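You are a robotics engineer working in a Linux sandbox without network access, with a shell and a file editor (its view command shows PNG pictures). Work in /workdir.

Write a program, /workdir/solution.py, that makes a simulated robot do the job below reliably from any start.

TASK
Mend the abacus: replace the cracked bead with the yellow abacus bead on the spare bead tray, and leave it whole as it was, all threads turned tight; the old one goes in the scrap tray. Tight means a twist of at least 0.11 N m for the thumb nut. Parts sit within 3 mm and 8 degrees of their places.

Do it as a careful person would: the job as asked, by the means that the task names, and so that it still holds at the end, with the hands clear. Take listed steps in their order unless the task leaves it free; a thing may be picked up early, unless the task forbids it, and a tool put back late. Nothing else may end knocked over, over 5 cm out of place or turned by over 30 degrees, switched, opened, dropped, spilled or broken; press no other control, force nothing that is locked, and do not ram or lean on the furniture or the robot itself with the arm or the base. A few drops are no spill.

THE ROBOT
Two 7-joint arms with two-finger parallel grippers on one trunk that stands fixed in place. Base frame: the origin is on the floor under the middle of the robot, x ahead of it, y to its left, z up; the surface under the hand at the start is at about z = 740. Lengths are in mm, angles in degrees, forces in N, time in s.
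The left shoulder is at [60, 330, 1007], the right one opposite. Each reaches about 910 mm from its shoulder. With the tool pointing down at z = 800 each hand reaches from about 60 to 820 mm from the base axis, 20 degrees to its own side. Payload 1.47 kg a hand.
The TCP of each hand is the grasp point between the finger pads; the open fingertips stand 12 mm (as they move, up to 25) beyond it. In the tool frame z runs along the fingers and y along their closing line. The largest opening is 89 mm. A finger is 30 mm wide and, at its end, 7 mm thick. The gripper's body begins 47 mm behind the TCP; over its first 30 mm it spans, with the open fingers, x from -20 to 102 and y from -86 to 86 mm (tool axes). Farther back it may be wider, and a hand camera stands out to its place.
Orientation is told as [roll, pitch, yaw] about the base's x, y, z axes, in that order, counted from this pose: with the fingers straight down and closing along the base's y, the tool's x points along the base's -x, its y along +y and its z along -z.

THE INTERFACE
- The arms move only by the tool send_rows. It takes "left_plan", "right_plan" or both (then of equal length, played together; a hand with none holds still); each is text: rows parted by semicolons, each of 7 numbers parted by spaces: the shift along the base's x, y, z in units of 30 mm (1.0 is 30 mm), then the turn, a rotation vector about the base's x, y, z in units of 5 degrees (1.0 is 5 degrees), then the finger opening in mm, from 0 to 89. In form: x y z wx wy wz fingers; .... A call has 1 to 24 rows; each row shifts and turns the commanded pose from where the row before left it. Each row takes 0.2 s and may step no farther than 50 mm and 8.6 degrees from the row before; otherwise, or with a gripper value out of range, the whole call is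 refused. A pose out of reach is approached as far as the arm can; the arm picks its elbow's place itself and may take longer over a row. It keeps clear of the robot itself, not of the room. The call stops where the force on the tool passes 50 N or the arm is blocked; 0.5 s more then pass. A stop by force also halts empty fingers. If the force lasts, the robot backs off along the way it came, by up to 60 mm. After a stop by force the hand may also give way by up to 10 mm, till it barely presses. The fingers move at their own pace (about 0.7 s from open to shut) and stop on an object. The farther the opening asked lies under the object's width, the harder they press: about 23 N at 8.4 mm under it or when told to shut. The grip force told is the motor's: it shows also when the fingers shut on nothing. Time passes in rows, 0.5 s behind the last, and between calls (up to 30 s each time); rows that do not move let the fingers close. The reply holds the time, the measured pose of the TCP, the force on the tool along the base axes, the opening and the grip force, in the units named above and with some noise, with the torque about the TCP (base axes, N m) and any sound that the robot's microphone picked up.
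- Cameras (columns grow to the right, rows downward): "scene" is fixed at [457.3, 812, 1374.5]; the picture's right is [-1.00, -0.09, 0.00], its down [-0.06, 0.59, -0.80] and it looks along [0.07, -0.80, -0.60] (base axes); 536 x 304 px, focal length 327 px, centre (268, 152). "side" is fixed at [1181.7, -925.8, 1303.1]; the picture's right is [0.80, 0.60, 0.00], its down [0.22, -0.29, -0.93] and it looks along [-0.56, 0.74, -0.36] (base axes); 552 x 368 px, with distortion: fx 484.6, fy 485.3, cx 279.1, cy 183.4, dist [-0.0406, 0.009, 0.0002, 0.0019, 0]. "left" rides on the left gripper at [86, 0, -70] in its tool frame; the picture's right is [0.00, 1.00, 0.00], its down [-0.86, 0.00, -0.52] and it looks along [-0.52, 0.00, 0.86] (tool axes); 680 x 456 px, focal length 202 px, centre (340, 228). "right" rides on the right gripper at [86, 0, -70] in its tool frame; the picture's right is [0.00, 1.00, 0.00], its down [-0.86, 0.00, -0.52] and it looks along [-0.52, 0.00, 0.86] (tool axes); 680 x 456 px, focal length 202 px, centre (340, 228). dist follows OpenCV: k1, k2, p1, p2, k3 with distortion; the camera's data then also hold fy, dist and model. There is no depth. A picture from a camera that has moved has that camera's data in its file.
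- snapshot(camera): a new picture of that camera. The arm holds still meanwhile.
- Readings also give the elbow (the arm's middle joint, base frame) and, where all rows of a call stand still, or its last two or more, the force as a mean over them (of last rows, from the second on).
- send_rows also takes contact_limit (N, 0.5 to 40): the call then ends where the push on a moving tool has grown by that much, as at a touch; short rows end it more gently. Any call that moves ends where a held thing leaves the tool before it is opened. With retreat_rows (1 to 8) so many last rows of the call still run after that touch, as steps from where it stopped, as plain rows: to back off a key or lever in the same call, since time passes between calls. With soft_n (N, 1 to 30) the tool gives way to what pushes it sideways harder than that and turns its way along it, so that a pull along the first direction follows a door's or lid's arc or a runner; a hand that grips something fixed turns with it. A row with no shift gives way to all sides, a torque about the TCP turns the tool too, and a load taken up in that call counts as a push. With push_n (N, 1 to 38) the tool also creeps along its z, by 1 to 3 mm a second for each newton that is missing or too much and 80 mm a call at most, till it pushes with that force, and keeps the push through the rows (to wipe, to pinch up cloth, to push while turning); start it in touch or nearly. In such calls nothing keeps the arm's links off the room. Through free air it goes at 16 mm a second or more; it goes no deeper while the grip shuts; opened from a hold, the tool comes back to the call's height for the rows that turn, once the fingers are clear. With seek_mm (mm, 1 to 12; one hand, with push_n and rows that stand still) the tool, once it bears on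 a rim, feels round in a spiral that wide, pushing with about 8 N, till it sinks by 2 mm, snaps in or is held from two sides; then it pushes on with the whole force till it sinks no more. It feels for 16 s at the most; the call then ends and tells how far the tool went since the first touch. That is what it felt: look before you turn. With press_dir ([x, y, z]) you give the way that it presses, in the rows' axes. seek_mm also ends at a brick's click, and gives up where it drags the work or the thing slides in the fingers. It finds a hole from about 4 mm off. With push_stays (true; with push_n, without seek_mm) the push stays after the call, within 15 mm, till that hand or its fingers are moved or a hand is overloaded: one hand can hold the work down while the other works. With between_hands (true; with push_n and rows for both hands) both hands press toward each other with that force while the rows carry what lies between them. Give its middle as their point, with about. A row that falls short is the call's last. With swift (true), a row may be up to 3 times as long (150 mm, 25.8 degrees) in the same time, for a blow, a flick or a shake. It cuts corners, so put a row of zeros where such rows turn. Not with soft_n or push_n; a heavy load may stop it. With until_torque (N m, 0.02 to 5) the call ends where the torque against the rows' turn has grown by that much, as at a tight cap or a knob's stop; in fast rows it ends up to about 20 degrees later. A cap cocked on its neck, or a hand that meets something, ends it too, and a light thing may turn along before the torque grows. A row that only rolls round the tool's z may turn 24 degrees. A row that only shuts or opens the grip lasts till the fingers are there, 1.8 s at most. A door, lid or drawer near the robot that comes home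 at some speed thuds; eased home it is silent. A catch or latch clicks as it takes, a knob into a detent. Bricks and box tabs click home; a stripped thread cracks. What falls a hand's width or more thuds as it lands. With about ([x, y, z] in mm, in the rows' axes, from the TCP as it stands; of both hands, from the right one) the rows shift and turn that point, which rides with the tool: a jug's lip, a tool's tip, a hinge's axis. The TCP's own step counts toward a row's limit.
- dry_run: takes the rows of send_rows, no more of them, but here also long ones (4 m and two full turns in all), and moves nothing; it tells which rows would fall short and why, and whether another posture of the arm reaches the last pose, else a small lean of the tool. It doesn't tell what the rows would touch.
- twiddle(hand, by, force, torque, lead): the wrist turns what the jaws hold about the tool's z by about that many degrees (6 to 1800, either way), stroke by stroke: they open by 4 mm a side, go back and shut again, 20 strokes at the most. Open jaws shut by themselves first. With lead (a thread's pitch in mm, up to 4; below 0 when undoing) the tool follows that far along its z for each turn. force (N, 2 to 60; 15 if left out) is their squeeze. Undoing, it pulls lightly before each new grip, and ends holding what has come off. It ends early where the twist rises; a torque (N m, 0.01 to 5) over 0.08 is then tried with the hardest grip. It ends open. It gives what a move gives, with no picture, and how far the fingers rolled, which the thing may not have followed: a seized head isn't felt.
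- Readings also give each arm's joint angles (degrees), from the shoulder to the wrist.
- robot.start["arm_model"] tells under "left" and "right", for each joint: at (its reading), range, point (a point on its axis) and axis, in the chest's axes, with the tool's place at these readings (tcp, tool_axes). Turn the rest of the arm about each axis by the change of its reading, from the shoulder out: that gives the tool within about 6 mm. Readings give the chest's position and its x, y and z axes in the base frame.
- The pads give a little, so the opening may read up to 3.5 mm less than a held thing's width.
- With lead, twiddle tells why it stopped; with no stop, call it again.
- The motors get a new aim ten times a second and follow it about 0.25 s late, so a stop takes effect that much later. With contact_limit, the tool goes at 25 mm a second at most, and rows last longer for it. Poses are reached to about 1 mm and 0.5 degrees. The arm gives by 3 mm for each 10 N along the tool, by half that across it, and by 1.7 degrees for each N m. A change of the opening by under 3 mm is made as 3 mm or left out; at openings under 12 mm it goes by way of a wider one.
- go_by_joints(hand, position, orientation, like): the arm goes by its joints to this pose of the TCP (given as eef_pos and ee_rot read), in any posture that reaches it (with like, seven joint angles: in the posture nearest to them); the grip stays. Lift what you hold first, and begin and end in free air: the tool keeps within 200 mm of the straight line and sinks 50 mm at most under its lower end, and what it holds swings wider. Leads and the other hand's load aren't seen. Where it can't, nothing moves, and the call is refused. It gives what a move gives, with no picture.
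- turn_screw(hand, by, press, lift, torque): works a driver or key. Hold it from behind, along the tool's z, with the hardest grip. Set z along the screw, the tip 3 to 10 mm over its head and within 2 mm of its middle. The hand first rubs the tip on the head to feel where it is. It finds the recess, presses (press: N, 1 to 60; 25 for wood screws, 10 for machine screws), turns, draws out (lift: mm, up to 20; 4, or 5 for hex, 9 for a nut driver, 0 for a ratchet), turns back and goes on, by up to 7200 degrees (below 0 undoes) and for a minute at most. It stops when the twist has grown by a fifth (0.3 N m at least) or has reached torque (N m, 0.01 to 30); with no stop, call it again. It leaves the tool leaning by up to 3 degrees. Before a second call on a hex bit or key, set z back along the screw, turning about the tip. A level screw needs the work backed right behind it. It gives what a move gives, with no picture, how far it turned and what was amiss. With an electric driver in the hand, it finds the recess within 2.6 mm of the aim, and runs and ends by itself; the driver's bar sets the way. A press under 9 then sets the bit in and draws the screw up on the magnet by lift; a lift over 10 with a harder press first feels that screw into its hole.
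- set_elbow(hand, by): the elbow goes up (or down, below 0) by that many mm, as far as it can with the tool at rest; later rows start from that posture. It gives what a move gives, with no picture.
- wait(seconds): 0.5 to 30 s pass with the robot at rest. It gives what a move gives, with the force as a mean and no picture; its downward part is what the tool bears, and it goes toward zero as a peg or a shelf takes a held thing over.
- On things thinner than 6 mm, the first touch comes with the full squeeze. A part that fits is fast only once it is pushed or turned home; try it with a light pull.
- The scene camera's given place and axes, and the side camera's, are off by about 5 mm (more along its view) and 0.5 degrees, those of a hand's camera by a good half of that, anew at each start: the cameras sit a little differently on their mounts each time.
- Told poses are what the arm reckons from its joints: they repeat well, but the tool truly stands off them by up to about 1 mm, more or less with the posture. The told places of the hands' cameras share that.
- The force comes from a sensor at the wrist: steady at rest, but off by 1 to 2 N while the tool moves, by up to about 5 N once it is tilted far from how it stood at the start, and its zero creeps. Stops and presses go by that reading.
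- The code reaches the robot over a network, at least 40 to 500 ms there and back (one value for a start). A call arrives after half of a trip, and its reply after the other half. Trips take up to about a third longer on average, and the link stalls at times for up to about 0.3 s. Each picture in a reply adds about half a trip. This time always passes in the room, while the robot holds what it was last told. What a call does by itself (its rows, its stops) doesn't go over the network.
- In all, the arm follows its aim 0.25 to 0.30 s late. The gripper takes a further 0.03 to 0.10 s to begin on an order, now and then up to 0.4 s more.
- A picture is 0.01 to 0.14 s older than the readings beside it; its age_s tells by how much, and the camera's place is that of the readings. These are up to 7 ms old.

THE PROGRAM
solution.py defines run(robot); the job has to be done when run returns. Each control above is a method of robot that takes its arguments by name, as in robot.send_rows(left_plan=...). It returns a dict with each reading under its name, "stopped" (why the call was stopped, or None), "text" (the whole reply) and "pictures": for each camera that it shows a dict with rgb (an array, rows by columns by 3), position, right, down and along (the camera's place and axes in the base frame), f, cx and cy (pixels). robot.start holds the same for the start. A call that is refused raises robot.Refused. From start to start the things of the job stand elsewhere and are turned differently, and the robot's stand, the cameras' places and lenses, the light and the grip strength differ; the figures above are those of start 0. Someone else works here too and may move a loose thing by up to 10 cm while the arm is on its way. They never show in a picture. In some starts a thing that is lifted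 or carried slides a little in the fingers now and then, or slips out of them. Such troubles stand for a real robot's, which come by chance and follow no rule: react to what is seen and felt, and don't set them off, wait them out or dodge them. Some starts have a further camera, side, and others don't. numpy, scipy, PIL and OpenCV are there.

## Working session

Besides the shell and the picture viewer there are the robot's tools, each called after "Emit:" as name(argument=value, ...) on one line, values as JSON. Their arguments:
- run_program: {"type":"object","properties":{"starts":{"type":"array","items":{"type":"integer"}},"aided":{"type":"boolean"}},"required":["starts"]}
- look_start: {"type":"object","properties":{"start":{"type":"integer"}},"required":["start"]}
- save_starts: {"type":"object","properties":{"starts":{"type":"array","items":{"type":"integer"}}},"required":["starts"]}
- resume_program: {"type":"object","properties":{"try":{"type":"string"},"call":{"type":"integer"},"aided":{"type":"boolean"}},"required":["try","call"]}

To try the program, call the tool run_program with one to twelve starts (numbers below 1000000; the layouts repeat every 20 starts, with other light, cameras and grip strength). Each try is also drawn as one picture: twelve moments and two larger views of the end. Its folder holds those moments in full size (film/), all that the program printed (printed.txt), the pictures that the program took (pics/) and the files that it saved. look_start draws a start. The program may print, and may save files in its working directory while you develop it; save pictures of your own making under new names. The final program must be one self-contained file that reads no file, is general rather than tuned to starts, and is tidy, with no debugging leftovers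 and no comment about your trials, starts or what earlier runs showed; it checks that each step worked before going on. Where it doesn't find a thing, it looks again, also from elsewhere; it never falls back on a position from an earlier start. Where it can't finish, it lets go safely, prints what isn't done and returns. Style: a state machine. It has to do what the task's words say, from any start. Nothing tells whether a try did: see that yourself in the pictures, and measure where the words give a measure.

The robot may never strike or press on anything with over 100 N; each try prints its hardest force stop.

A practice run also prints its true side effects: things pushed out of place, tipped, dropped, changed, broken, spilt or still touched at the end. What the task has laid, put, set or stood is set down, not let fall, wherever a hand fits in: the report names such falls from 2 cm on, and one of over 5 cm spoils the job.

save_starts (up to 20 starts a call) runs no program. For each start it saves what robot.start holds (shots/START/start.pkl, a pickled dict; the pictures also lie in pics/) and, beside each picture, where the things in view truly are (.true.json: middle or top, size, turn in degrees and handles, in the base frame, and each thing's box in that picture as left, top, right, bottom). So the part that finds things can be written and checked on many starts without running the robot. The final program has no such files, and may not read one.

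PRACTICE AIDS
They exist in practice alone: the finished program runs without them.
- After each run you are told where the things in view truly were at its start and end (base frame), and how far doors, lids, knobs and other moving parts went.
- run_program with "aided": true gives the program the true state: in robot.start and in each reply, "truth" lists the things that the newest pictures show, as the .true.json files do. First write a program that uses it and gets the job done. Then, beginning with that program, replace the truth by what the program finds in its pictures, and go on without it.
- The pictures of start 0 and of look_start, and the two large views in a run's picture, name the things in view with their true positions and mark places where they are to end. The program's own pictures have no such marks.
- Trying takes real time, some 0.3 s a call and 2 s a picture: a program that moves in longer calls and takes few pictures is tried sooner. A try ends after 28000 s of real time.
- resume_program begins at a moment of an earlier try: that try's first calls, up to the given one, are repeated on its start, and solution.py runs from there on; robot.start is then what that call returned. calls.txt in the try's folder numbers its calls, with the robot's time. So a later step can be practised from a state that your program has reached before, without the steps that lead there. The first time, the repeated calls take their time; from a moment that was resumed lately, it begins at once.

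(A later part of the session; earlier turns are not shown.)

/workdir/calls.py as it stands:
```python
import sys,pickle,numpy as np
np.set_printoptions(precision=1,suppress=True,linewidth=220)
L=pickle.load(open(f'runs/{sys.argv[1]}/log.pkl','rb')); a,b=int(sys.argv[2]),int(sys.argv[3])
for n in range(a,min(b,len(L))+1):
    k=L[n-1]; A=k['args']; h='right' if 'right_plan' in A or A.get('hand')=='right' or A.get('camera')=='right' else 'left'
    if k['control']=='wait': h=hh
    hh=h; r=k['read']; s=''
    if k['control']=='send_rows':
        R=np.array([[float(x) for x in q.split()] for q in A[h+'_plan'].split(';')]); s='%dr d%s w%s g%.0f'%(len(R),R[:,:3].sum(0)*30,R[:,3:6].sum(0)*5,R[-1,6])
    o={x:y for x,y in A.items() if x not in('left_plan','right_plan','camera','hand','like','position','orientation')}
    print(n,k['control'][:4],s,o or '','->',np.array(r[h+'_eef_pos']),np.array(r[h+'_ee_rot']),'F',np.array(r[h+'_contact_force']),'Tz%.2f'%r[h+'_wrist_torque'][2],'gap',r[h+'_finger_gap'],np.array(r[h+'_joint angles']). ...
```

Emit:
run_program(starts=[62,63,65,68,69,71,72,74,76,77,78,79])

```text
start 62: the program ran to its end; ended at 54 s after 32 calls; force stops 0; side effects: none; picture: runs/015_start62/film.png
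truly, at the start (base frame, mm): abacus base middle [570.0, -96.0, 830.0], turned -130.0 degrees; blue abacus bead middle [602.0, -58.0, 773.0], turned -130.0 degrees; blue abacus bead middle [602.0, -58.0, 791.0], turned -130.0 degrees; blue abacus bead middle [602.0, -58.0, 809.0], turned -130.0 degrees; blue abacus bead middle [602.0, -58.0, 827.0], turned -130.0 degrees; yellow abacus bead middle [570.0, -96.0, 773.0], turned -130.0 degrees; yellow abacus bead middle [570.0, -96.0, 791.0], turned -130.0 degrees; yellow abacus bead middle [570.0, -96.0, 809.0], turned -130.0 degrees; yellow abacus bead middle [617.0, 203.0, 753.0], turned -98.0 degrees; green abacus bead middle [537.0, -134.0, 773.0], turned -130.0 degrees; green abacus bead middle [537.0, -134.0, 791.0], turned -130.0 degrees; green abacus bead middle [537.0, -134.0, 809.0], turned -130.0 degrees; green abacus bead middle [537.0, -134.0, 827.0], turned -130.0 degrees; abacus beam middle [570.0, -96.0, 860.0], turned -130.0 degrees; red abacus bead middle [602.0, -58.0, 875.0], turned -130.0 degrees; red abacus bead middle [570.0, -96.0, 875.0], turned -130.0 degrees
truly, at the end (base frame, mm): abacus base middle [570.0, -96.0, 830.0], turned -130.0 degrees; blue abacus bead middle [602.0, -58.0, 773.0], turned -130.0 degrees; blue abacus bead middle [602.0, -58.0, 791.0], turned -130.0 degrees; blue abacus bead middle [602.0, -58.0, 809.0], turned -130.0 degrees; blue abacus bead middle [602.0, -58.0, 827.0], turned -130.0 degrees; yellow abacus bead middle [570.0, -96.0, 773.0], turned -130.0 degrees; yellow abacus bead middle [570.0, -96.0, 791.0], turned -130.0 degrees; yellow abacus bead middle [570.0, -96.0, 809.0], turned -130.0 degrees; yellow abacus bead middle [617.0, 203.0, 753.0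], turned -98.0 degrees; green abacus bead middle [537.0, -134.0, 773.0], turned -130.0 degrees; green abacus bead middle [537.0, -134.0, 791.0], turned -130.0 degrees; green abacus bead middle [537.0, -134.0, 809.0], turned -130.0 degrees; green abacus bead middle [537.0, -134.0, 827.0], turned -130.0 degrees; abacus beam middle [570.0, -96.0, 860.0], turned -130.0 degrees; red abacus bead middle [602.0, -58.0, 875.0], turned -130.0 degrees; red abacus bead middle [570.0, -96.0, 875.0], turned -130.0 degrees
[26] unscrew:thumb nut unscrew: the left arm did not get there: out of reach
[27] unscrew:thumb nut unscrew: the left arm did not get there: out of reach
[28] unscrew:thumb nut unscrew: the left arm did not get there: out of reach
[29] unscrew:thumb nut unscrew: the left arm did not get there: out of reach
[30] unscrew:thumb nut unscrew: the left arm did not get there: out of reach
[31] unscrew:thumb nut unscrew: the left arm did not get there: out of reach
[32] unscrew:thumb nut unscrew: the left arm did not get there: out of reach
[32] recover: Not done: the cracked bead is not in its place; the spare bead is not in its place
calls 32 clock 54.4 wall 80

start 63: the program ran to its end; ended at 760 s after 509 calls; force stops 0; side effects: none; picture: runs/015_start63/film.png
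truly, at the start (base frame, mm): abacus base middle [720.0, 97.0, 830.0], turned -93.0 degrees; blue abacus bead middle [722.0, 147.0, 773.0], turned -93.0 degrees; blue abacus bead middle [722.0, 147.0, 791.0], turned -93.0 degrees; blue abacus bead middle [722.0, 147.0, 809.0], turned -93.0 degrees; blue abacus bead middle [722.0, 147.0, 827.0], turned -93.0 degrees; yellow abacus bead middle [720.0, 97.0, 773.0], turned -93.0 degrees; yellow abacus bead middle [720.0, 97.0, 791.0], turned -93.0 degrees; yellow abacus bead middle [720.0, 97.0, 809.0], turned -93.0 degrees; yellow abacus bead middle [593.0, 382.0, 753.0], turned -66.0 degrees; green abacus bead middle [717.0, 48.0, 773.0], turned -93.0 degrees; green abacus bead middle [717.0, 48.0, 791.0], turned -93.0 degrees; green abacus bead middle [717.0, 48.0, 809.0], turned -93.0 degrees; green abacus bead middle [717.0, 48.0, 827.0], turned -93.0 degrees; abacus beam middle [720.0, 97.0, 860.0], turned -93.0 degrees; red abacus bead middle [722.0, 147.0, 875.0], turned -93.0 degrees; red abacus bead middle [720.0, 97.0, 875.0], turned -93.0 degrees
truly, at the end (base frame, mm): abacus base middle [719.0, 96.0, 830.0], turned -91.0 degrees; blue abacus bead middle [720.0, 146.0, 773.0], turned -91.0 degrees; blue abacus bead middle [720.0, 146.0, 791.0], turned -91.0 degrees; blue abacus bead middle [720.0, 146.0, 809.0], turned -91.0 degrees; blue abacus bead middle [720.0, 147.0, 827.0], turned -91.0 degrees; yellow abacus bead middle [719.0, 96.0, 773.0], turned -91.0 degrees; yellow abacus bead middle [719.0, 96.0, 791.0], turned -91.0 degrees; yellow abacus bead middle [719.0, 96.0, 809.0], turned -91.0 degrees; yellow abacus bead middle [718.0, 96.0, 827.0], turned -75.0 degrees; green abacus bead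 middle [718.0, 46.0, 773.0], turned -91.0 degrees; green abacus bead middle [718.0, 46.0, 791.0], turned -91.0 degrees; green abacus bead middle [718.0, 46.0, 809.0], turned -91.0 degrees; green abacus bead middle [718.0, 46.0, 827.0], turned -91.0 degrees; abacus beam middle [719.0, 96.0, 860.0], turned -91.0 degrees; red abacus bead middle [720.0, 146.0, 875.0], turned -92.0 degrees; red abacus bead middle [719.0, 96.0, 875.0], turned -92.0 degrees
[509] check:thumb nut The abacus is mended: the spare bead is on, the nut is tight and the cracked bead is in the scrap tray.
calls 509 clock 759.8 wall 2953

start 65: the program ran to its end; ended at 733 s after 494 calls; force stops 0; side effects: none; picture: runs/015_start65/film.png
truly, at the start (base frame, mm): abacus base middle [647.0, 55.0, 830.0], turned -124.0 degrees; blue abacus bead middle [674.0, 96.0, 773.0], turned -124.0 degrees; blue abacus bead middle [674.0, 96.0, 791.0], turned -124.0 degrees; blue abacus bead middle [674.0, 96.0, 809.0], turned -124.0 degrees; blue abacus bead middle [674.0, 96.0, 827.0], turned -124.0 degrees; yellow abacus bead middle [647.0, 55.0, 773.0], turned -124.0 degrees; yellow abacus bead middle [647.0, 55.0, 791.0], turned -124.0 degrees; yellow abacus bead middle [647.0, 55.0, 809.0], turned -124.0 degrees; yellow abacus bead middle [691.0, 388.0, 753.0], turned -120.0 degrees; green abacus bead middle [619.0, 13.0, 773.0], turned -124.0 degrees; green abacus bead middle [619.0, 13.0, 791.0], turned -124.0 degrees; green abacus bead middle [619.0, 13.0, 809.0], turned -124.0 degrees; green abacus bead middle [619.0, 13.0, 827.0], turned -124.0 degrees; abacus beam middle [647.0, 55.0, 860.0], turned -124.0 degrees; red abacus bead middle [674.0, 96.0, 875.0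], turned -124.0 degrees; red abacus bead middle [647.0, 55.0, 875.0], turned -124.0 degrees
truly, at the end (base frame, mm): abacus base middle [645.0, 55.0, 830.0], turned -124.0 degrees; blue abacus bead middle [673.0, 96.0, 773.0], turned -124.0 degrees; blue abacus bead middle [673.0, 96.0, 791.0], turned -124.0 degrees; blue abacus bead middle [673.0, 96.0, 809.0], turned -124.0 degrees; blue abacus bead middle [673.0, 97.0, 827.0], turned -122.0 degrees; yellow abacus bead middle [646.0, 55.0, 773.0], turned -123.0 degrees; yellow abacus bead middle [646.0, 55.0, 791.0], turned -123.0 degrees; yellow abacus bead middle [645.0, 55.0, 809.0], turned -123.0 degrees; yellow abacus bead middle [646.0, 55.0, 827.0], turned -152.0 degrees; green abacus bead middle [618.0, 13.0, 773.0], turned -123.0 degrees; green abacus bead middle [618.0, 13.0, 791.0], turned -123.0 degrees; green abacus bead middle [618.0, 13.0, 809.0], turned -123.0 degrees; green abacus bead middle [618.0, 13.0, 827.0], turned -122.0 degrees; abacus beam middle [645.0, 54.0, 860.0], turned -124.0 degrees; red abacus bead middle [673.0, 96.0, 875.0], turned -123.0 degrees; red abacus bead middle [646.0, 54.0, 875.0], turned -123.0 degrees
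[491] check:thumb nut The abacus is mended: the spare bead is on, the nut is tight and the cracked bead is in the scrap tray.
calls 491 clock 733.1 wall 2950

start 68: the program ran to its end; ended at 823 s after 555 calls; force stops 0; side effects: none; picture: runs/015_start68/film.png
truly, at the start (base frame, mm): abacus base middle [573.0, 40.0, 830.0], turned -118.0 degrees; blue abacus bead middle [596.0, 84.0, 773.0], turned -118.0 degrees; blue abacus bead middle [596.0, 84.0, 791.0], turned -118.0 degrees; blue abacus bead middle [596.0, 84.0, 809.0], turned -118.0 degrees; blue abacus bead middle [596.0, 84.0, 827.0], turned -118.0 degrees; yellow abacus bead middle [573.0, 40.0, 773.0], turned -118.0 degrees; yellow abacus bead middle [573.0, 40.0, 791.0], turned -118.0 degrees; yellow abacus bead middle [573.0, 40.0, 809.0], turned -118.0 degrees; yellow abacus bead middle [576.0, 379.0, 753.0], turned -63.0 degrees; green abacus bead middle [549.0, -4.0, 773.0], turned -118.0 degrees; green abacus bead middle [549.0, -4.0, 791.0], turned -118.0 degrees; green abacus bead middle [549.0, -4.0, 809.0], turned -118.0 degrees; green abacus bead middle [549.0, -4.0, 827.0], turned -118.0 degrees; abacus beam middle [573.0, 40.0, 860.0], turned -118.0 degrees; red abacus bead middle [596.0, 84.0, 875.0], turned -118.0 degrees; red abacus bead middle [573.0, 40.0, 875.0], turned -118.0 degrees
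truly, at the end (base frame, mm): abacus base middle [569.0, 43.0, 830.0], turned 88.0 degrees; blue abacus bead middle [567.0, -8.0, 773.0], turned 87.0 degrees; blue abacus bead middle [567.0, -8.0, 791.0], turned 87.0 degrees; blue abacus bead middle [567.0, -8.0, 809.0], turned 87.0 degrees; blue abacus bead middle [567.0, -8.0, 827.0], turned 87.0 degrees; yellow abacus bead middle [569.0, 42.0, 773.0], turned 89.0 degrees; yellow abacus bead middle [569.0, 42.0, 791.0], turned 89.0 degrees; yellow abacus bead middle [569.0, 42.0, 809.0], turned 89.0 degrees; yellow abacus bead middle [569.0, 43.0, 827.0], turned -67.0 degrees; green abacus bead middle [571.0, 93.0, 773.0], turned 88.0 degrees; green abacus bead middle [571.0, 93.0, 791.0], turned 88.0 degrees; green abacus bead middle [571.0, 93.0, 809.0], turned 88.0 degrees; green abacus bead middle [571.0, 93.0, 827.0], turned 88.0 degrees; abacus beam middle [570.0, 43.0, 860.0], turned 88.0 degrees; red abacus bead middle [567.0, -7.0, 875.0], turned 88.0 degrees; red abacus bead middle [569.0, 43.0, 875.0], turned 87.0 degrees
[98] take_off:top rail take_off: the abacus has moved
[361] put_on:second red bead put_on: the second red bead stopped 55 mm short
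[438] pick_up:thumb nut pick_up: the left arm did not get there: out of reach
[441] recover:thumb nut recover: the left arm fell short
[446] pick_up:thumb nut pick_up: the left arm did not get there: out of reach
[555] check:thumb nut The abacus is mended: the spare bead is on, the nut is tight and the cracked bead is in the scrap tray.
calls 555 clock 822.5 wall 3212

start 69: the program ran to its end; ended at 779 s after 483 calls; force stops 0; side effects: none; picture: runs/015_start69/film.png
truly, at the start (base frame, mm): abacus base middle [543.0, 162.0, 830.0], turned -77.0 degrees; blue abacus bead middle [532.0, 211.0, 773.0], turned -77.0 degrees; blue abacus bead middle [532.0, 211.0, 791.0], turned -77.0 degrees; blue abacus bead middle [532.0, 211.0, 809.0], turned -77.0 degrees; blue abacus bead middle [532.0, 211.0, 827.0], turned -77.0 degrees; yellow abacus bead middle [543.0, 162.0, 773.0], turned -77.0 degrees; yellow abacus bead middle [543.0, 162.0, 791.0], turned -77.0 degrees; yellow abacus bead middle [543.0, 162.0, 809.0], turned -77.0 degrees; yellow abacus bead middle [522.0, 423.0, 753.0], turned -52.0 degrees; green abacus bead middle [554.0, 114.0, 773.0], turned -77.0 degrees; green abacus bead middle [554.0, 114.0, 791.0], turned -77.0 degrees; green abacus bead middle [554.0, 114.0, 809.0], turned -77.0 degrees; green abacus bead middle [554.0, 114.0, 827.0], turned -77.0 degrees; abacus beam middle [543.0, 162.0, 860.0], turned -77.0 degrees; red abacus bead middle [532.0, 211.0, 875.0], turned -77.0 degrees; red abacus bead middle [543.0, 162.0, 875.0], turned -77.0 degrees
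truly, at the end (base frame, mm): abacus base middle [543.0, 162.0, 830.0], turned -76.0 degrees; blue abacus bead middle [531.0, 210.0, 773.0], turned -76.0 degrees; blue abacus bead middle [531.0, 210.0, 791.0], turned -76.0 degrees; blue abacus bead middle [531.0, 210.0, 809.0], turned -76.0 degrees; blue abacus bead middle [531.0, 210.0, 827.0], turned -76.0 degrees; yellow abacus bead middle [544.0, 161.0, 773.0], turned -76.0 degrees; yellow abacus bead middle [544.0, 161.0, 791.0], turned -76.0 degrees; yellow abacus bead middle [544.0, 161.0, 809.0], turned -76.0 degrees; yellow abacus bead middle [543.0, 161.0, 827.0], turned -55.0 degrees; green abacus bead middle [556.0, 113.0, 773.0], turned -75.0 degrees; green abacus bead middle [556.0, 113.0, 791.0], turned -75.0 degrees; green abacus bead middle [556.0, 113.0, 809.0], turned -75.0 degrees; green abacus bead middle [556.0, 113.0, 827.0], turned -75.0 degrees; abacus beam middle [543.0, 161.0, 860.0], turned -76.0 degrees; red abacus bead middle [531.0, 210.0, 875.0], turned -76.0 degrees; red abacus bead middle [543.0, 161.0, 875.0], turned -76.0 degrees
[483] check:thumb nut The abacus is mended: the spare bead is on, the nut is tight and the cracked bead is in the scrap tray.
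calls 483 clock 778.9 wall 2919

start 71: the program ran to its end; ended at 898 s after 509 calls; force stops 0; side effects: none; picture: runs/015_start71/film.png
truly, at the start (base frame, mm): abacus base middle [607.0, 80.0, 830.0], turned -83.0 degrees; blue abacus bead middle [601.0, 130.0, 773.0], turned -83.0 degrees; blue abacus bead middle [601.0, 130.0, 791.0], turned -83.0 degrees; blue abacus bead middle [601.0, 130.0, 809.0], turned -83.0 degrees; blue abacus bead middle [601.0, 130.0, 827.0], turned -83.0 degrees; yellow abacus bead middle [607.0, 80.0, 773.0], turned -83.0 degrees; yellow abacus bead middle [607.0, 80.0, 791.0], turned -83.0 degrees; yellow abacus bead middle [607.0, 80.0, 809.0], turned -83.0 degrees; yellow abacus bead middle [467.0, 400.0, 753.0], turned -122.0 degrees; green abacus bead middle [613.0, 30.0, 773.0], turned -83.0 degrees; green abacus bead middle [613.0, 30.0, 791.0], turned -83.0 degrees; green abacus bead middle [613.0, 30.0, 809.0], turned -83.0 degrees; green abacus bead middle [613.0, 30.0, 827.0], turned -83.0 degrees; abacus beam middle [607.0, 80.0, 860.0], turned -83.0 degrees; red abacus bead middle [601.0, 130.0, 875.0], turned -83.0 degrees; red abacus bead middle [607.0, 80.0, 875.0], turned -83.0 degrees
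truly, at the end (base frame, mm): abacus base middle [609.0, 81.0, 830.0], turned -94.0 degrees; blue abacus bead middle [613.0, 130.0, 773.0], turned -95.0 degrees; blue abacus bead middle [613.0, 130.0, 791.0], turned -95.0 degrees; blue abacus bead middle [613.0, 130.0, 809.0], turned -95.0 degrees; blue abacus bead middle [613.0, 131.0, 827.0], turned -95.0 degrees; yellow abacus bead middle [609.0, 81.0, 773.0], turned -94.0 degrees; yellow abacus bead middle [609.0, 81.0, 791.0], turned -94.0 degrees; yellow abacus bead middle [609.0, 81.0, 809.0], turned -94.0 degrees; yellow abacus bead middle [609.0, 80.0, 827.0], turned -144.0 degrees; green abacus bead middle [605.0, 30.0, 773.0], turned -94.0 degrees; green abacus bead middle [605.0, 30.0, 791.0], turned -94.0 degrees; green abacus bead middle [605.0, 30.0, 809.0], turned -94.0 degrees; green abacus bead middle [605.0, 30.0, 827.0], turned -94.0 degrees; abacus beam middle [609.0, 80.0, 860.0], turned -95.0 degrees; red abacus bead middle [613.0, 130.0, 875.0], turned -95.0 degrees; red abacus bead middle [609.0, 80.0, 875.0], turned -94.0 degrees
[313] put_on:third red bead put_on: the third red bead stopped 40 mm short
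[412] put_on:top rail put_on: the top rail stopped 10 mm short
[508] check:thumb nut The abacus is mended: the spare bead is on, the nut is tight and the cracked bead is in the scrap tray.
calls 508 clock 898.2 wall 3554

start 72: the program ran to its end; ended at 54 s after 33 calls; force stops 0; side effects: none; picture: runs/015_start72/film.png
truly, at the start (base frame, mm): abacus base middle [593.0, -35.0, 830.0], turned -110.0 degrees; blue abacus bead middle [610.0, 12.0, 773.0], turned -110.0 degrees; blue abacus bead middle [610.0, 12.0, 791.0], turned -110.0 degrees; blue abacus bead middle [610.0, 12.0, 809.0], turned -110.0 degrees; blue abacus bead middle [610.0, 12.0, 827.0], turned -110.0 degrees; yellow abacus bead middle [593.0, -35.0, 773.0], turned -110.0 degrees; yellow abacus bead middle [593.0, -35.0, 791.0], turned -110.0 degrees; yellow abacus bead middle [593.0, -35.0, 809.0], turned -110.0 degrees; yellow abacus bead middle [575.0, 329.0, 753.0], turned -85.0 degrees; green abacus bead middle [576.0, -82.0, 773.0], turned -110.0 degrees; green abacus bead middle [576.0, -82.0, 791.0], turned -110.0 degrees; green abacus bead middle [576.0, -82.0, 809.0], turned -110.0 degrees; green abacus bead middle [576.0, -82.0, 827.0], turned -110.0 degrees; abacus beam middle [593.0, -35.0, 860.0], turned -110.0 degrees; red abacus bead middle [610.0, 12.0, 875.0], turned -110.0 degrees; red abacus bead middle [593.0, -35.0, 875.0], turned -110.0 degrees
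truly, at the end (base frame, mm): abacus base middle [593.0, -35.0, 830.0], turned -110.0 degrees; blue abacus bead middle [610.0, 12.0, 773.0], turned -110.0 degrees; blue abacus bead middle [610.0, 12.0, 791.0], turned -110.0 degrees; blue abacus bead middle [610.0, 12.0, 809.0], turned -110.0 degrees; blue abacus bead middle [610.0, 12.0, 827.0], turned -110.0 degrees; yellow abacus bead middle [593.0, -35.0, 773.0], turned -110.0 degrees; yellow abacus bead middle [593.0, -35.0, 791.0], turned -110.0 degrees; yellow abacus bead middle [593.0, -35.0, 809.0], turned -110.0 degrees; yellow abacus bead middle [575.0, 329.0, 753.0], turned -85.0 degrees; green abacus bead middle [576.0, -82.0, 773.0], turned -110.0 degrees; green abacus bead middle [576.0, -82.0, 791.0], turned -110.0 degrees; green abacus bead middle [576.0, -82.0, 809.0], turned -110.0 degrees; green abacus bead middle [576.0, -82.0, 827.0], turned -110.0 degrees; abacus beam middle [593.0, -35.0, 860.0], turned -110.0 degrees; red abacus bead middle [610.0, 12.0, 875.0], turned -110.0 degrees; red abacus bead middle [593.0, -35.0, 875.0], turned -110.0 degrees
[27] unscrew:thumb nut unscrew: the left arm did not get there: out of reach
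[28] unscrew:thumb nut unscrew: the left arm did not get there: out of reach
[29] unscrew:thumb nut unscrew: the left arm did not get there: out of reach
[30] unscrew:thumb nut unscrew: the left arm did not get there: out of reach
[31] unscrew:thumb nut unscrew: the left arm did not get there: out of reach
[32] unscrew:thumb nut unscrew: the left arm did not get there: out of reach
[33] unscrew:thumb nut unscrew: the left arm did not get there: out of reach
[33] recover: Not done: the cracked bead is not in its place; the spare bead is not in its place
calls 33 clock 53.8 wall 79

start 74: the program ran to its end; ended at 687 s after 482 calls; force stops 0; side effects: none; picture: runs/015_start74/film.png
truly, at the start (base frame, mm): abacus base middle [405.0, -131.0, 830.0], turned -49.0 degrees; blue abacus bead middle [373.0, -93.0, 773.0], turned -49.0 degrees; blue abacus bead middle [373.0, -93.0, 791.0], turned -49.0 degrees; blue abacus bead middle [373.0, -93.0, 809.0], turned -49.0 degrees; blue abacus bead middle [373.0, -93.0, 827.0], turned -49.0 degrees; yellow abacus bead middle [405.0, -131.0, 773.0], turned -49.0 degrees; yellow abacus bead middle [405.0, -131.0, 791.0], turned -49.0 degrees; yellow abacus bead middle [405.0, -131.0, 809.0], turned -49.0 degrees; yellow abacus bead middle [497.0, 243.0, 753.0], turned -111.0 degrees; green abacus bead middle [438.0, -168.0, 773.0], turned -49.0 degrees; green abacus bead middle [438.0, -168.0, 791.0], turned -49.0 degrees; green abacus bead middle [438.0, -168.0, 809.0], turned -49.0 degrees; green abacus bead middle [438.0, -168.0, 827.0], turned -49.0 degrees; abacus beam middle [405.0, -131.0, 860.0], turned -49.0 degrees; red abacus bead middle [373.0, -93.0, 875.0], turned -49.0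 degrees; red abacus bead middle [405.0, -131.0, 875.0], turned -49.0 degrees
truly, at the end (base frame, mm): abacus base middle [405.0, -132.0, 830.0], turned -49.0 degrees; blue abacus bead middle [373.0, -94.0, 773.0], turned -49.0 degrees; blue abacus bead middle [373.0, -94.0, 791.0], turned -49.0 degrees; blue abacus bead middle [373.0, -94.0, 809.0], turned -49.0 degrees; blue abacus bead middle [373.0, -94.0, 827.0], turned -49.0 degrees; yellow abacus bead middle [406.0, -132.0, 773.0], turned -49.0 degrees; yellow abacus bead middle [406.0, -132.0, 791.0], turned -49.0 degrees; yellow abacus bead middle [406.0, -132.0, 809.0], turned -49.0 degrees; yellow abacus bead middle [406.0, -132.0, 827.0], turned 124.0 degrees; green abacus bead middle [438.0, -170.0, 773.0], turned -49.0 degrees; green abacus bead middle [438.0, -170.0, 791.0], turned -49.0 degrees; green abacus bead middle [438.0, -170.0, 809.0], turned -49.0 degrees; green abacus bead middle [438.0, -170.0, 827.0], turned -49.0 degrees; abacus beam middle [406.0, -132.0, 860.0], turned -50.0 degrees; red abacus bead middle [373.0, -94.0, 875.0], turned -50.0 degrees; red abacus bead middle [406.0, -132.0, 875.0], turned -49.0 degrees
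[482] check:thumb nut The abacus is mended: the spare bead is on, the nut is tight and the cracked bead is in the scrap tray.
calls 482 clock 686.8 wall 2617

start 76: the program ran to its end; ended at 644 s after 407 calls; force stops 0; side effects: none; picture: runs/015_start76/film.png
truly, at the start (base frame, mm): abacus base middle [438.0, -2.0, 830.0], turned -69.0 degrees; blue abacus bead middle [420.0, 45.0, 773.0], turned -69.0 degrees; blue abacus bead middle [420.0, 45.0, 791.0], turned -69.0 degrees; blue abacus bead middle [420.0, 45.0, 809.0], turned -69.0 degrees; blue abacus bead middle [420.0, 45.0, 827.0], turned -69.0 degrees; yellow abacus bead middle [438.0, -2.0, 773.0], turned -69.0 degrees; yellow abacus bead middle [438.0, -2.0, 791.0], turned -69.0 degrees; yellow abacus bead middle [438.0, -2.0, 809.0], turned -69.0 degrees; yellow abacus bead middle [461.0, 339.0, 753.0], turned -105.0 degrees; green abacus bead middle [456.0, -48.0, 773.0], turned -69.0 degrees; green abacus bead middle [456.0, -48.0, 791.0], turned -69.0 degrees; green abacus bead middle [456.0, -48.0, 809.0], turned -69.0 degrees; green abacus bead middle [456.0, -48.0, 827.0], turned -69.0 degrees; abacus beam middle [438.0, -2.0, 860.0], turned -69.0 degrees; red abacus bead middle [420.0, 45.0, 875.0], turned -69.0 degrees; red abacus bead middle [438.0, -2.0, 875.0], turned -69.0 degrees
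truly, at the end (base frame, mm): abacus base middle [439.0, -1.0, 830.0], turned -68.0 degrees; blue abacus bead middle [420.0, 45.0, 773.0], turned -67.0 degrees; blue abacus bead middle [421.0, 45.0, 791.0], turned -68.0 degrees; blue abacus bead middle [421.0, 45.0, 809.0], turned -68.0 degrees; blue abacus bead middle [421.0, 45.0, 827.0], turned -68.0 degrees; yellow abacus bead middle [440.0, -1.0, 773.0], turned -67.0 degrees; yellow abacus bead middle [440.0, -1.0, 791.0], turned -67.0 degrees; yellow abacus bead middle [440.0, -1.0, 809.0], turned -67.0 degrees; yellow abacus bead middle [440.0, -1.0, 827.0], turned -86.0 degrees; green abacus bead middle [459.0, -47.0, 773.0], turned -67.0 degrees; green abacus bead middle [459.0, -47.0, 791.0], turned -68.0 degrees; green abacus bead middle [459.0, -47.0, 809.0], turned -68.0 degrees; green abacus bead middle [459.0, -47.0, 827.0], turned -68.0 degrees; abacus beam middle [439.0, -1.0, 860.0], turned -68.0 degrees; red abacus bead middle [627.0, 13.0, 761.0], turned -45.0 degrees; red abacus bead middle [527.0, 210.0, 749.0], turned -15.0 degrees
[339] put_on:second red bead put_on: the second red bead stopped 53 mm short
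[350] put_on:second red bead put_on: the second red bead stopped 42 mm short
[361] put_on:second red bead put_on: the second red bead stopped 54 mm short
[368] put_on:second red bead put_on: the abacus has moved
[378] put_on:second red bead put_on: the abacus has moved
[379] recover:second red bead recover: the left arm fell short
[387] put_on:second red bead put_on: the left arm did not get there: out of reach
[388] recover:second red bead recover: the left arm fell short
[394] put_on:second red bead put_on: the left arm did not get there: out of reach
[395] recover:second red bead recover: the left arm fell short
[407] recover:second red bead Not done: the thumb nut is not in its place; the top rail is not in its place; the first red bead is not in its place; the second red bead is not in its place; the nut is
calls 407 clock 644.3 wall 2243

start 77: the program ran to its end; ended at 751 s after 483 calls; force stops 0; side effects: none; picture: runs/015_start77/film.png
truly, at the start (base frame, mm): abacus base middle [495.0, -50.0, 830.0], turned -119.0 degrees; blue abacus bead middle [519.0, -6.0, 773.0], turned -119.0 degrees; blue abacus bead middle [519.0, -6.0, 791.0], turned -119.0 degrees; blue abacus bead middle [519.0, -6.0, 809.0], turned -119.0 degrees; blue abacus bead middle [519.0, -6.0, 827.0], turned -119.0 degrees; yellow abacus bead middle [495.0, -50.0, 773.0], turned -119.0 degrees; yellow abacus bead middle [495.0, -50.0, 791.0], turned -119.0 degrees; yellow abacus bead middle [495.0, -50.0, 809.0], turned -119.0 degrees; yellow abacus bead middle [523.0, 265.0, 753.0], turned -97.0 degrees; green abacus bead middle [470.0, -93.0, 773.0], turned -119.0 degrees; green abacus bead middle [470.0, -93.0, 791.0], turned -119.0 degrees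; green abacus bead middle [470.0, -93.0, 809.0], turned -119.0 degrees; green abacus bead middle [470.0, -93.0, 827.0], turned -119.0 degrees; abacus beam middle [495.0, -50.0, 860.0], turned -119.0 degrees; red abacus bead middle [519.0, -6.0, 875.0], turned -119.0 degrees; red abacus bead middle [495.0, -50.0, 875.0], turned -119.0 degrees
truly, at the end (base frame, mm): abacus base middle [493.0, -49.0, 830.0], turned -122.0 degrees; blue abacus bead middle [520.0, -7.0, 773.0], turned -122.0 degrees; blue abacus bead middle [520.0, -7.0, 791.0], turned -122.0 degrees; blue abacus bead middle [520.0, -7.0, 809.0], turned -122.0 degrees; blue abacus bead middle [520.0, -7.0, 827.0], turned -121.0 degrees; yellow abacus bead middle [494.0, -49.0, 773.0], turned -122.0 degrees; yellow abacus bead middle [494.0, -49.0, 791.0], turned -122.0 degrees; yellow abacus bead middle [494.0, -49.0, 809.0], turned -122.0 degrees; yellow abacus bead middle [493.0, -50.0, 827.0], turned -130.0 degrees; green abacus bead middle [467.0, -92.0, 773.0], turned -122.0 degrees; green abacus bead middle [467.0, -92.0, 791.0], turned -122.0 degrees; green abacus bead middle [467.0, -92.0, 809.0], turned -122.0 degrees; green abacus bead middle [467.0, -92.0, 827.0], turned -122.0 degrees; abacus beam middle [494.0, -49.0, 860.0], turned -122.0 degrees; red abacus bead middle [520.0, -7.0, 875.0], turned -122.0 degrees; red abacus bead middle [494.0, -49.0, 875.0], turned -121.0 degrees
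[483] check:thumb nut The abacus is mended: the spare bead is on, the nut is tight and the cracked bead is in the scrap tray.
calls 483 clock 750.9 wall 2869

start 78: the program ran to its end; ended at 832 s after 522 calls; force stops 0; side effects: none; picture: runs/015_start78/film.png
truly, at the start (base frame, mm): abacus base middle [439.0, -134.0, 830.0], turned -57.0 degrees; blue abacus bead middle [412.0, -92.0, 773.0], turned -57.0 degrees; blue abacus bead middle [412.0, -92.0, 791.0], turned -57.0 degrees; blue abacus bead middle [412.0, -92.0, 809.0], turned -57.0 degrees; blue abacus bead middle [412.0, -92.0, 827.0], turned -57.0 degrees; yellow abacus bead middle [439.0, -134.0, 773.0], turned -57.0 degrees; yellow abacus bead middle [439.0, -134.0, 791.0], turned -57.0 degrees; yellow abacus bead middle [439.0, -134.0, 809.0], turned -57.0 degrees; yellow abacus bead middle [444.0, 282.0, 753.0], turned -96.0 degrees; green abacus bead middle [466.0, -176.0, 773.0], turned -57.0 degrees; green abacus bead middle [466.0, -176.0, 791.0], turned -57.0 degrees; green abacus bead middle [466.0, -176.0, 809.0], turned -57.0 degrees; green abacus bead middle [466.0, -176.0, 827.0], turned -57.0 degrees; abacus beam middle [439.0, -134.0, 860.0], turned -57.0 degrees; red abacus bead middle [412.0, -92.0, 875.0], turned -57.0 degrees; red abacus bead middle [439.0, -134.0, 875.0], turned -57.0 degrees
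truly, at the end (base frame, mm): abacus base middle [441.0, -128.0, 830.0], turned -61.0 degrees; blue abacus bead middle [417.0, -85.0, 773.0], turned -61.0 degrees; blue abacus bead middle [417.0, -85.0, 791.0], turned -61.0 degrees; blue abacus bead middle [417.0, -85.0, 809.0], turned -61.0 degrees; blue abacus bead middle [417.0, -84.0, 827.0], turned -61.0 degrees; yellow abacus bead middle [441.0, -128.0, 773.0], turned -61.0 degrees; yellow abacus bead middle [441.0, -128.0, 791.0], turned -61.0 degrees; yellow abacus bead middle [441.0, -128.0, 809.0], turned -61.0 degrees; yellow abacus bead middle [441.0, -129.0, 827.0], turned -40.0 degrees; green abacus bead middle [466.0, -172.0, 773.0], turned -61.0 degrees; green abacus bead middle [466.0, -172.0, 791.0], turned -61.0 degrees; green abacus bead middle [466.0, -172.0, 809.0], turned -61.0 degrees; green abacus bead middle [466.0, -172.0, 827.0], turned -60.0 degrees; abacus beam middle [441.0, -129.0, 860.0], turned -61.0 degrees; red abacus bead middle [417.0, -85.0, 875.0], turned -61.0 degrees; red abacus bead middle [441.0, -128.0, 875.0], turned -61.0 degrees
[384] pick_up:top rail pick_up: the part slipped out of the fingers
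[443] put_on:thumb nut put_on: the thumb nut stopped 5 mm short
[455] put_on:thumb nut put_on: the thumb nut stopped 5 mm short
[522] check:thumb nut The abacus is mended: the spare bead is on, the nut is tight and the cracked bead is in the scrap tray.
calls 522 clock 831.7 wall 3061

start 79: the program ran to its end; ended at 753 s after 484 calls; force stops 0; side effects: none; picture: runs/015_start79/film.png
truly, at the start (base frame, mm): abacus base middle [469.0, -36.0, 830.0], turned -95.0 degrees; blue abacus bead middle [474.0, 13.0, 773.0], turned -95.0 degrees; blue abacus bead middle [474.0, 13.0, 791.0], turned -95.0 degrees; blue abacus bead middle [474.0, 13.0, 809.0], turned -95.0 degrees; blue abacus bead middle [474.0, 13.0, 827.0], turned -95.0 degrees; yellow abacus bead middle [469.0, -36.0, 773.0], turned -95.0 degrees; yellow abacus bead middle [469.0, -36.0, 791.0], turned -95.0 degrees; yellow abacus bead middle [469.0, -36.0, 809.0], turned -95.0 degrees; yellow abacus bead middle [555.0, 351.0, 753.0], turned -78.0 degrees; green abacus bead middle [464.0, -86.0, 773.0], turned -95.0 degrees; green abacus bead middle [464.0, -86.0, 791.0], turned -95.0 degrees; green abacus bead middle [464.0, -86.0, 809.0], turned -95.0 degrees; green abacus bead middle [464.0, -86.0, 827.0], turned -95.0 degrees; abacus beam middle [469.0, -36.0, 860.0], turned -95.0 degrees; red abacus bead middle [474.0, 13.0, 875.0], turned -95.0 degrees; red abacus bead middle [469.0, -36.0, 875.0], turned -95.0 degrees
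truly, at the end (base frame, mm): abacus base middle [471.0, -38.0, 830.0], turned -96.0 degrees; blue abacus bead middle [476.0, 11.0, 773.0], turned -96.0 degrees; blue abacus bead middle [476.0, 11.0, 791.0], turned -96.0 degrees; blue abacus bead middle [476.0, 11.0, 809.0], turned -96.0 degrees; blue abacus bead middle [476.0, 11.0, 827.0], turned -96.0 degrees; yellow abacus bead middle [471.0, -38.0, 773.0], turned -96.0 degrees; yellow abacus bead middle [471.0, -38.0, 791.0], turned -96.0 degrees; yellow abacus bead middle [471.0, -38.0, 809.0], turned -96.0 degrees; yellow abacus bead middle [471.0, -39.0, 827.0], turned -81.0 degrees; green abacus bead middle [466.0, -88.0, 773.0], turned -96.0 degrees; green abacus bead middle [466.0, -88.0, 791.0], turned -96.0 degrees; green abacus bead middle [466.0, -88.0, 809.0], turned -96.0 degrees; green abacus bead middle [466.0, -88.0, 827.0], turned -96.0 degrees; abacus beam middle [471.0, -39.0, 860.0], turned -96.0 degrees; red abacus bead middle [476.0, 11.0, 875.0], turned -96.0 degrees; red abacus bead middle [471.0, -39.0, 875.0], turned -96.0 degrees
[484] check:thumb nut The abacus is mended: the spare bead is on, the nut is tight and the cracked bead is in the scrap tray.
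calls 484 clock 752.7 wall 2924
```

```bash
cd /workdir; python3 calls.py 015_start62 15 28 j | grep -v snap | cut -c1-230; echo; python3 calls.py 015_start72 16 28 j | grep -v snap | cut -c1-230; echo; sed -n '/== unscrew/,/== take_off/p' runs/015_start68/notes.txt | cut -c1-130 | head -50
```

```text
15 send 1r d[0. 0. 0.] w[0. 0. 0.] g50  -> [ 569.8  -95.5 1000. ] [  0.   -0.1 -94.9] F [0.1 0.  0.1] Tz-0.01 gap 49.9 [ 47  45 -16  47  12  89 120] 
16 send 16r d[-119.7  -74.6   59.9] w[   8.5  -18.8 -121.6] g50  -> [ 449.9 -170.6 1059.6] [  0.1  25.  143.7] F [ 0.5  0.3 -0.5] Tz0.00 gap 49.9 [ 54  13   0  95 -10  49  23] 
18 send 9r d[-40.  290.2   0.1] w[ 0.  -0.  14.7] g50  -> [ 409.3  119.5 1058.3] [  0.   25.1 158.1] F [ 0.   0.3 -0.1] Tz0.00 gap 49.9 [ 46 -33 -11 140 -16  49  22] 
20 send 8r d[ 20.2 260.2   0.5] w[ 0.   0.  27.1] g50  -> [ 430.3  379.8 1059.6] [   0.3   25.2 -174.5] F [-0.8  0.3  0.2] Tz-0.05 gap 49.9 [ 27 -46 -27 144 -28  55  20] 
22 send 7r d[-20.1 220.1   0.1] w[ 0.1  0.1 21. ] g50  -> [ 410.3  598.5 1060.1] [   0.1   25.  -153.6] F [-0.9  0.1  0.1] Tz-0.05 gap 49.9 [ 17 -39 -46 133 -33  53  14] 
24 send 1r d[0. 0. 0.] w[0. 0. 0.] g44  -> [ 410.2  599.5 1060. ] [   0.1   25.  -153.6] F [-0.6 -0.2  0.1] Tz-0.04 gap 44.2 [ 17 -39 -46 133 -33  53  13] 
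25 send 24r d[ 137.4 -595.4  -63.3] w[  12.2    5.3 -185.3] g44  -> [546.5   4.  997.6] [ 0.   3.5 21.4] F [0.2 0.  0.1] Tz0.01 gap 44.2 [ 167  -44 -109   78  -38   87 -103] 
26 send 4r d[ 22.9 -99.2 -10.6] w[  0.3  -3.5 -30.9] g44  -> [556.  -36.7 993. ] [-0.3  2.3  7.9] F [ 0.1 -0.2  0.1] Tz0.01 gap 44.2 [ 175  -61  -92   66  -61  100 -108] 
27 send 3r d[ 14.4 -58.4  -6.9] w[  0.3  -2.3 -17.7] g44  -> [556.5 -37.  993.4] [-0.2  2.3  8.1] F [ 0.2 -0.1  0.1] Tz0.00 gap 44.2 [ 176  -61  -92   66  -61  101 -108] 
28 send 3r d[ 13.9 -58.1  -7.3] w[  0.2  -2.3 -17.9] g44  -> [556.4 -37.1 993.3] [-0.2  2.3  8. ] F [0.1 0.  0. ] Tz0.00 gap 44.2 [ 176  -61  -92   66  -61  101 -108] 

16 send 1r d[0. 0. 0.] w[0. 0. 0.] g50  -> [594.4 -35.6 999.3] [  0.1  -0.3 -89.6] F [0.1 0.1 0.3] Tz0.00 gap 50.0 [ 44  39 -16  58  10  84 120] 
17 send 17r d[-144.3 -134.8   60.2] w[   9.2  -18.  -127. ] g50  -> [ 449.8 -169.5 1059. ] [ -0.2  25.2 143.5] F [0.  0.1 0.2] Tz0.00 gap 50.0 [ 54  12   0  95 -10  49  23] 
19 send 9r d[-39.9 289.9   0.3] w[-0.   0.1 14.8] g50  -> [ 410.1  120.2 1059. ] [  0.2  25.2 158.4] F [-0.2 -0.1  0. ] Tz0.01 gap 50.0 [ 45 -33 -10 140 -15  49  21] 
21 send 8r d[ 20.  259.9   0.3] w[ 0.1  0.  27.1] g50  -> [ 430.3  380.4 1059.5] [   0.4   24.9 -174.6] F [ 0.   0.4 -0.1] Tz-0.02 gap 50.0 [ 24 -45 -26 144 -25  55  18] 
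23 send 7r d[-20.1 219.9   0.1] w[ 0.1 -0.  21. ] g50  -> [ 409.6  601.  1059.4] [  -0.1   25.  -153.6] F [0.1 0.4 0.3] Tz-0.01 gap 50.0 [ 14 -37 -44 133 -31  52  11] 
25 send 1r d[0. 0. 0.] w[0. 0. 0.] g44  -> [ 409.9  600.5 1059.3] [  -0.2   25.1 -153.7] F [0.1 0.1 0.1] Tz-0.01 gap 44.0 [ 14 -37 -44 134 -31  52  11] 
26 send 24r d[ 162.5 -564.4  -65.7] w[  12.5    5.2 -187.3] g44  -> [574.3  37.3 994. ] [ 0.   2.9 19. ] F [ 0.2  0.6 -0.1] Tz0.00 gap 44.0 [ 166  -44 -111   76  -38   87 -110] 
27 send 3r d[ 20.3 -70.6  -8.2] w[  0.4  -2.7 -23.4] g44  -> [588.3 -16.9 988.4] [-0.1  0.6  1.4] F [0.  0.2 0.1] Tz0.00 gap 44.0 [ 175  -62  -92   62  -64  101 -119] 
28 send 1r d[  4.4 -17.8  -2.5] w[ 0.1 -0.6 -5.8] g44  -> [588.5 -17.3 988.4] [0.  0.5 1. ] F [-0.1  0.2 -0.1] Tz0.00 gap 44.0 [ 176  -62  -93   62  -64  101 -119] 

[22 38s] == unscrew:thumb nut left wall 58
[26 46s]    measure_abacus True [571.7  38.9 739.8] -28.3 s0.84
[28 48s]    measure_abacus True [572.   39.2 740. ] -28.4 s0.85
[30 51s]    feel False to [572.   39.2 941. ] at [571.8  39.1 942. ] F[-0.4  0.   0. ]
[31 51s]    measure_abacus True [571.9  39.1 740. ] -28.4 s0.85
[33 55s]    roll 300 False at [571.3  39.5 942.5] hd 120 F[ 0.   3.  -0.3] Tz -0.03
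[35 59s]    roll -300 False at [571.6  38.3 943. ] hd -180 F[-0.4  0.   0.6] Tz -0.01
[37 64s]    roll 300 False at [571.3  38.3 943.2] hd 120 F[-1.7 -0.7 -0.4] Tz 0.01
[39 68s]    roll -300 False at [570.9  39.  943.2] hd -180 F[-0.2  0.5  0.3] Tz -0.01
[41 72s]    roll 300 False at [571.1  37.2 943.9] hd 120 F[-0.7 -2.1 -0.4] Tz -0.01
[43 76s]    roll -300 False at [572.   38.9 944.8] hd -180 F[-0.2  0.1  0.2] Tz 0.01
[45 80s]    roll 300 False at [571.1  37.4 945.4] hd 120 F[-0.9 -2.6 -0.8] Tz 0.01
[47 85s]    roll -300 False at [570.8  38.7 945.8] hd -180 F[-0.3  0.2  0. ] Tz -0.01
[49 89s]    roll 300 False at [570.5  37.7 946.5] hd 120 F[-1.6 -2.7 -0.5] Tz -0.01
[50 90s]    feel True to [572.   39.2 953.3] at [570.6  38.8 946.6] F[-1.1 -0.1 -2. ]
[53 95s]    roll -300 False at [571.5  38.8 945.6] hd -180 F[-0.3  0.1 -0.1] Tz -0.02
[55 99s]    roll 300 False at [571.2  38.6 946.1] hd 120 F[-0.5 -1.2 -3.7] Tz -0.01
[56 101s]    feel True to [572.   39.2 954.5] at [571.6  39.1 945.9] F[ 0.6 -0.4 -2.7]
[59 106s]    roll -300 False at [571.6  38.9 947.3] hd -180 F[-0.3 -0.3  0.2] Tz -0.02
[61 110s]    roll 300 False at [571.2  38.8 947.7] hd 120 F[-0.3  1.1 -3. ] Tz -0.02
[62 111s]    feel True to [572.   39.2 955.4] at [570.8  38.3 947.6] F[-1.8 -0.8 -1.5]
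[65 116s]    roll -300 False at [570.9  38.9 947.2] hd -180 F[-0.1  0.2 -0.3] Tz -0.01
[67 120s]    roll 300 False at [571.5  38.3 949. ] hd 120 F[-2.  -1.8  0.8] Tz -0.01
[68 122s]    feel True to [572.   39.2 956.3] at [571.3  38.8 950.8] F[-0.1 -0.6  1.7]
[71 127s]    roll -300 False at [571.1  38.4 944.7] hd -180 F[-0.8  0.   0. ] Tz -0.01
[73 131s]    roll 300 False at [571.4  38.  946.7] hd 120 F[-2.  -1.4  0.8] Tz 0.00
[74 133s]    feel True to [572.   39.2 955.2] at [571.3  39.5 948.7] F[ 0.1 -0.4  1. ]
[77 138s]    roll -300 False at [571.1  38.7 949.1] hd -180 F[-0.4  0.  -0.2] Tz 0.00
[79 143s]    roll 300 False at [571.   38.7 949.4] hd 120 F[0.4 0.  0.3] Tz 0.00
[80 145s]    feel False to [572.   39.2 957.7] at [571.8  39.1 957.4] F[-0.4 -0.1  0.3]
[81 146s]    feel False to [572.   39.2 963.2] at [572.   38.8 963. ] F[-0.5  0.2  0. ]
[81 146s] == park:thumb nut left wall 1009
[84 149s]    measure_held [ 2.6  0.1 33.1] [-0.   0.1  0.1] bite 17 s0.87
[89 160s]    feel False to [488.6 171.8 782.1] at [488.2 172.1 782.2] F[-0.3  0.2  0.2]
[90 162s]    feel True to [488.6 171.8 759.1] at [488.9 172.  772.3] F[-0.2 -0.1  0.5]
[92 165s]    feel False to [488.8 172.  794.3] at [488.1 172.1 794.6] F[-0.4  0.   0.1]
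[93 167s] == take_off:top rail left wall 1043
```

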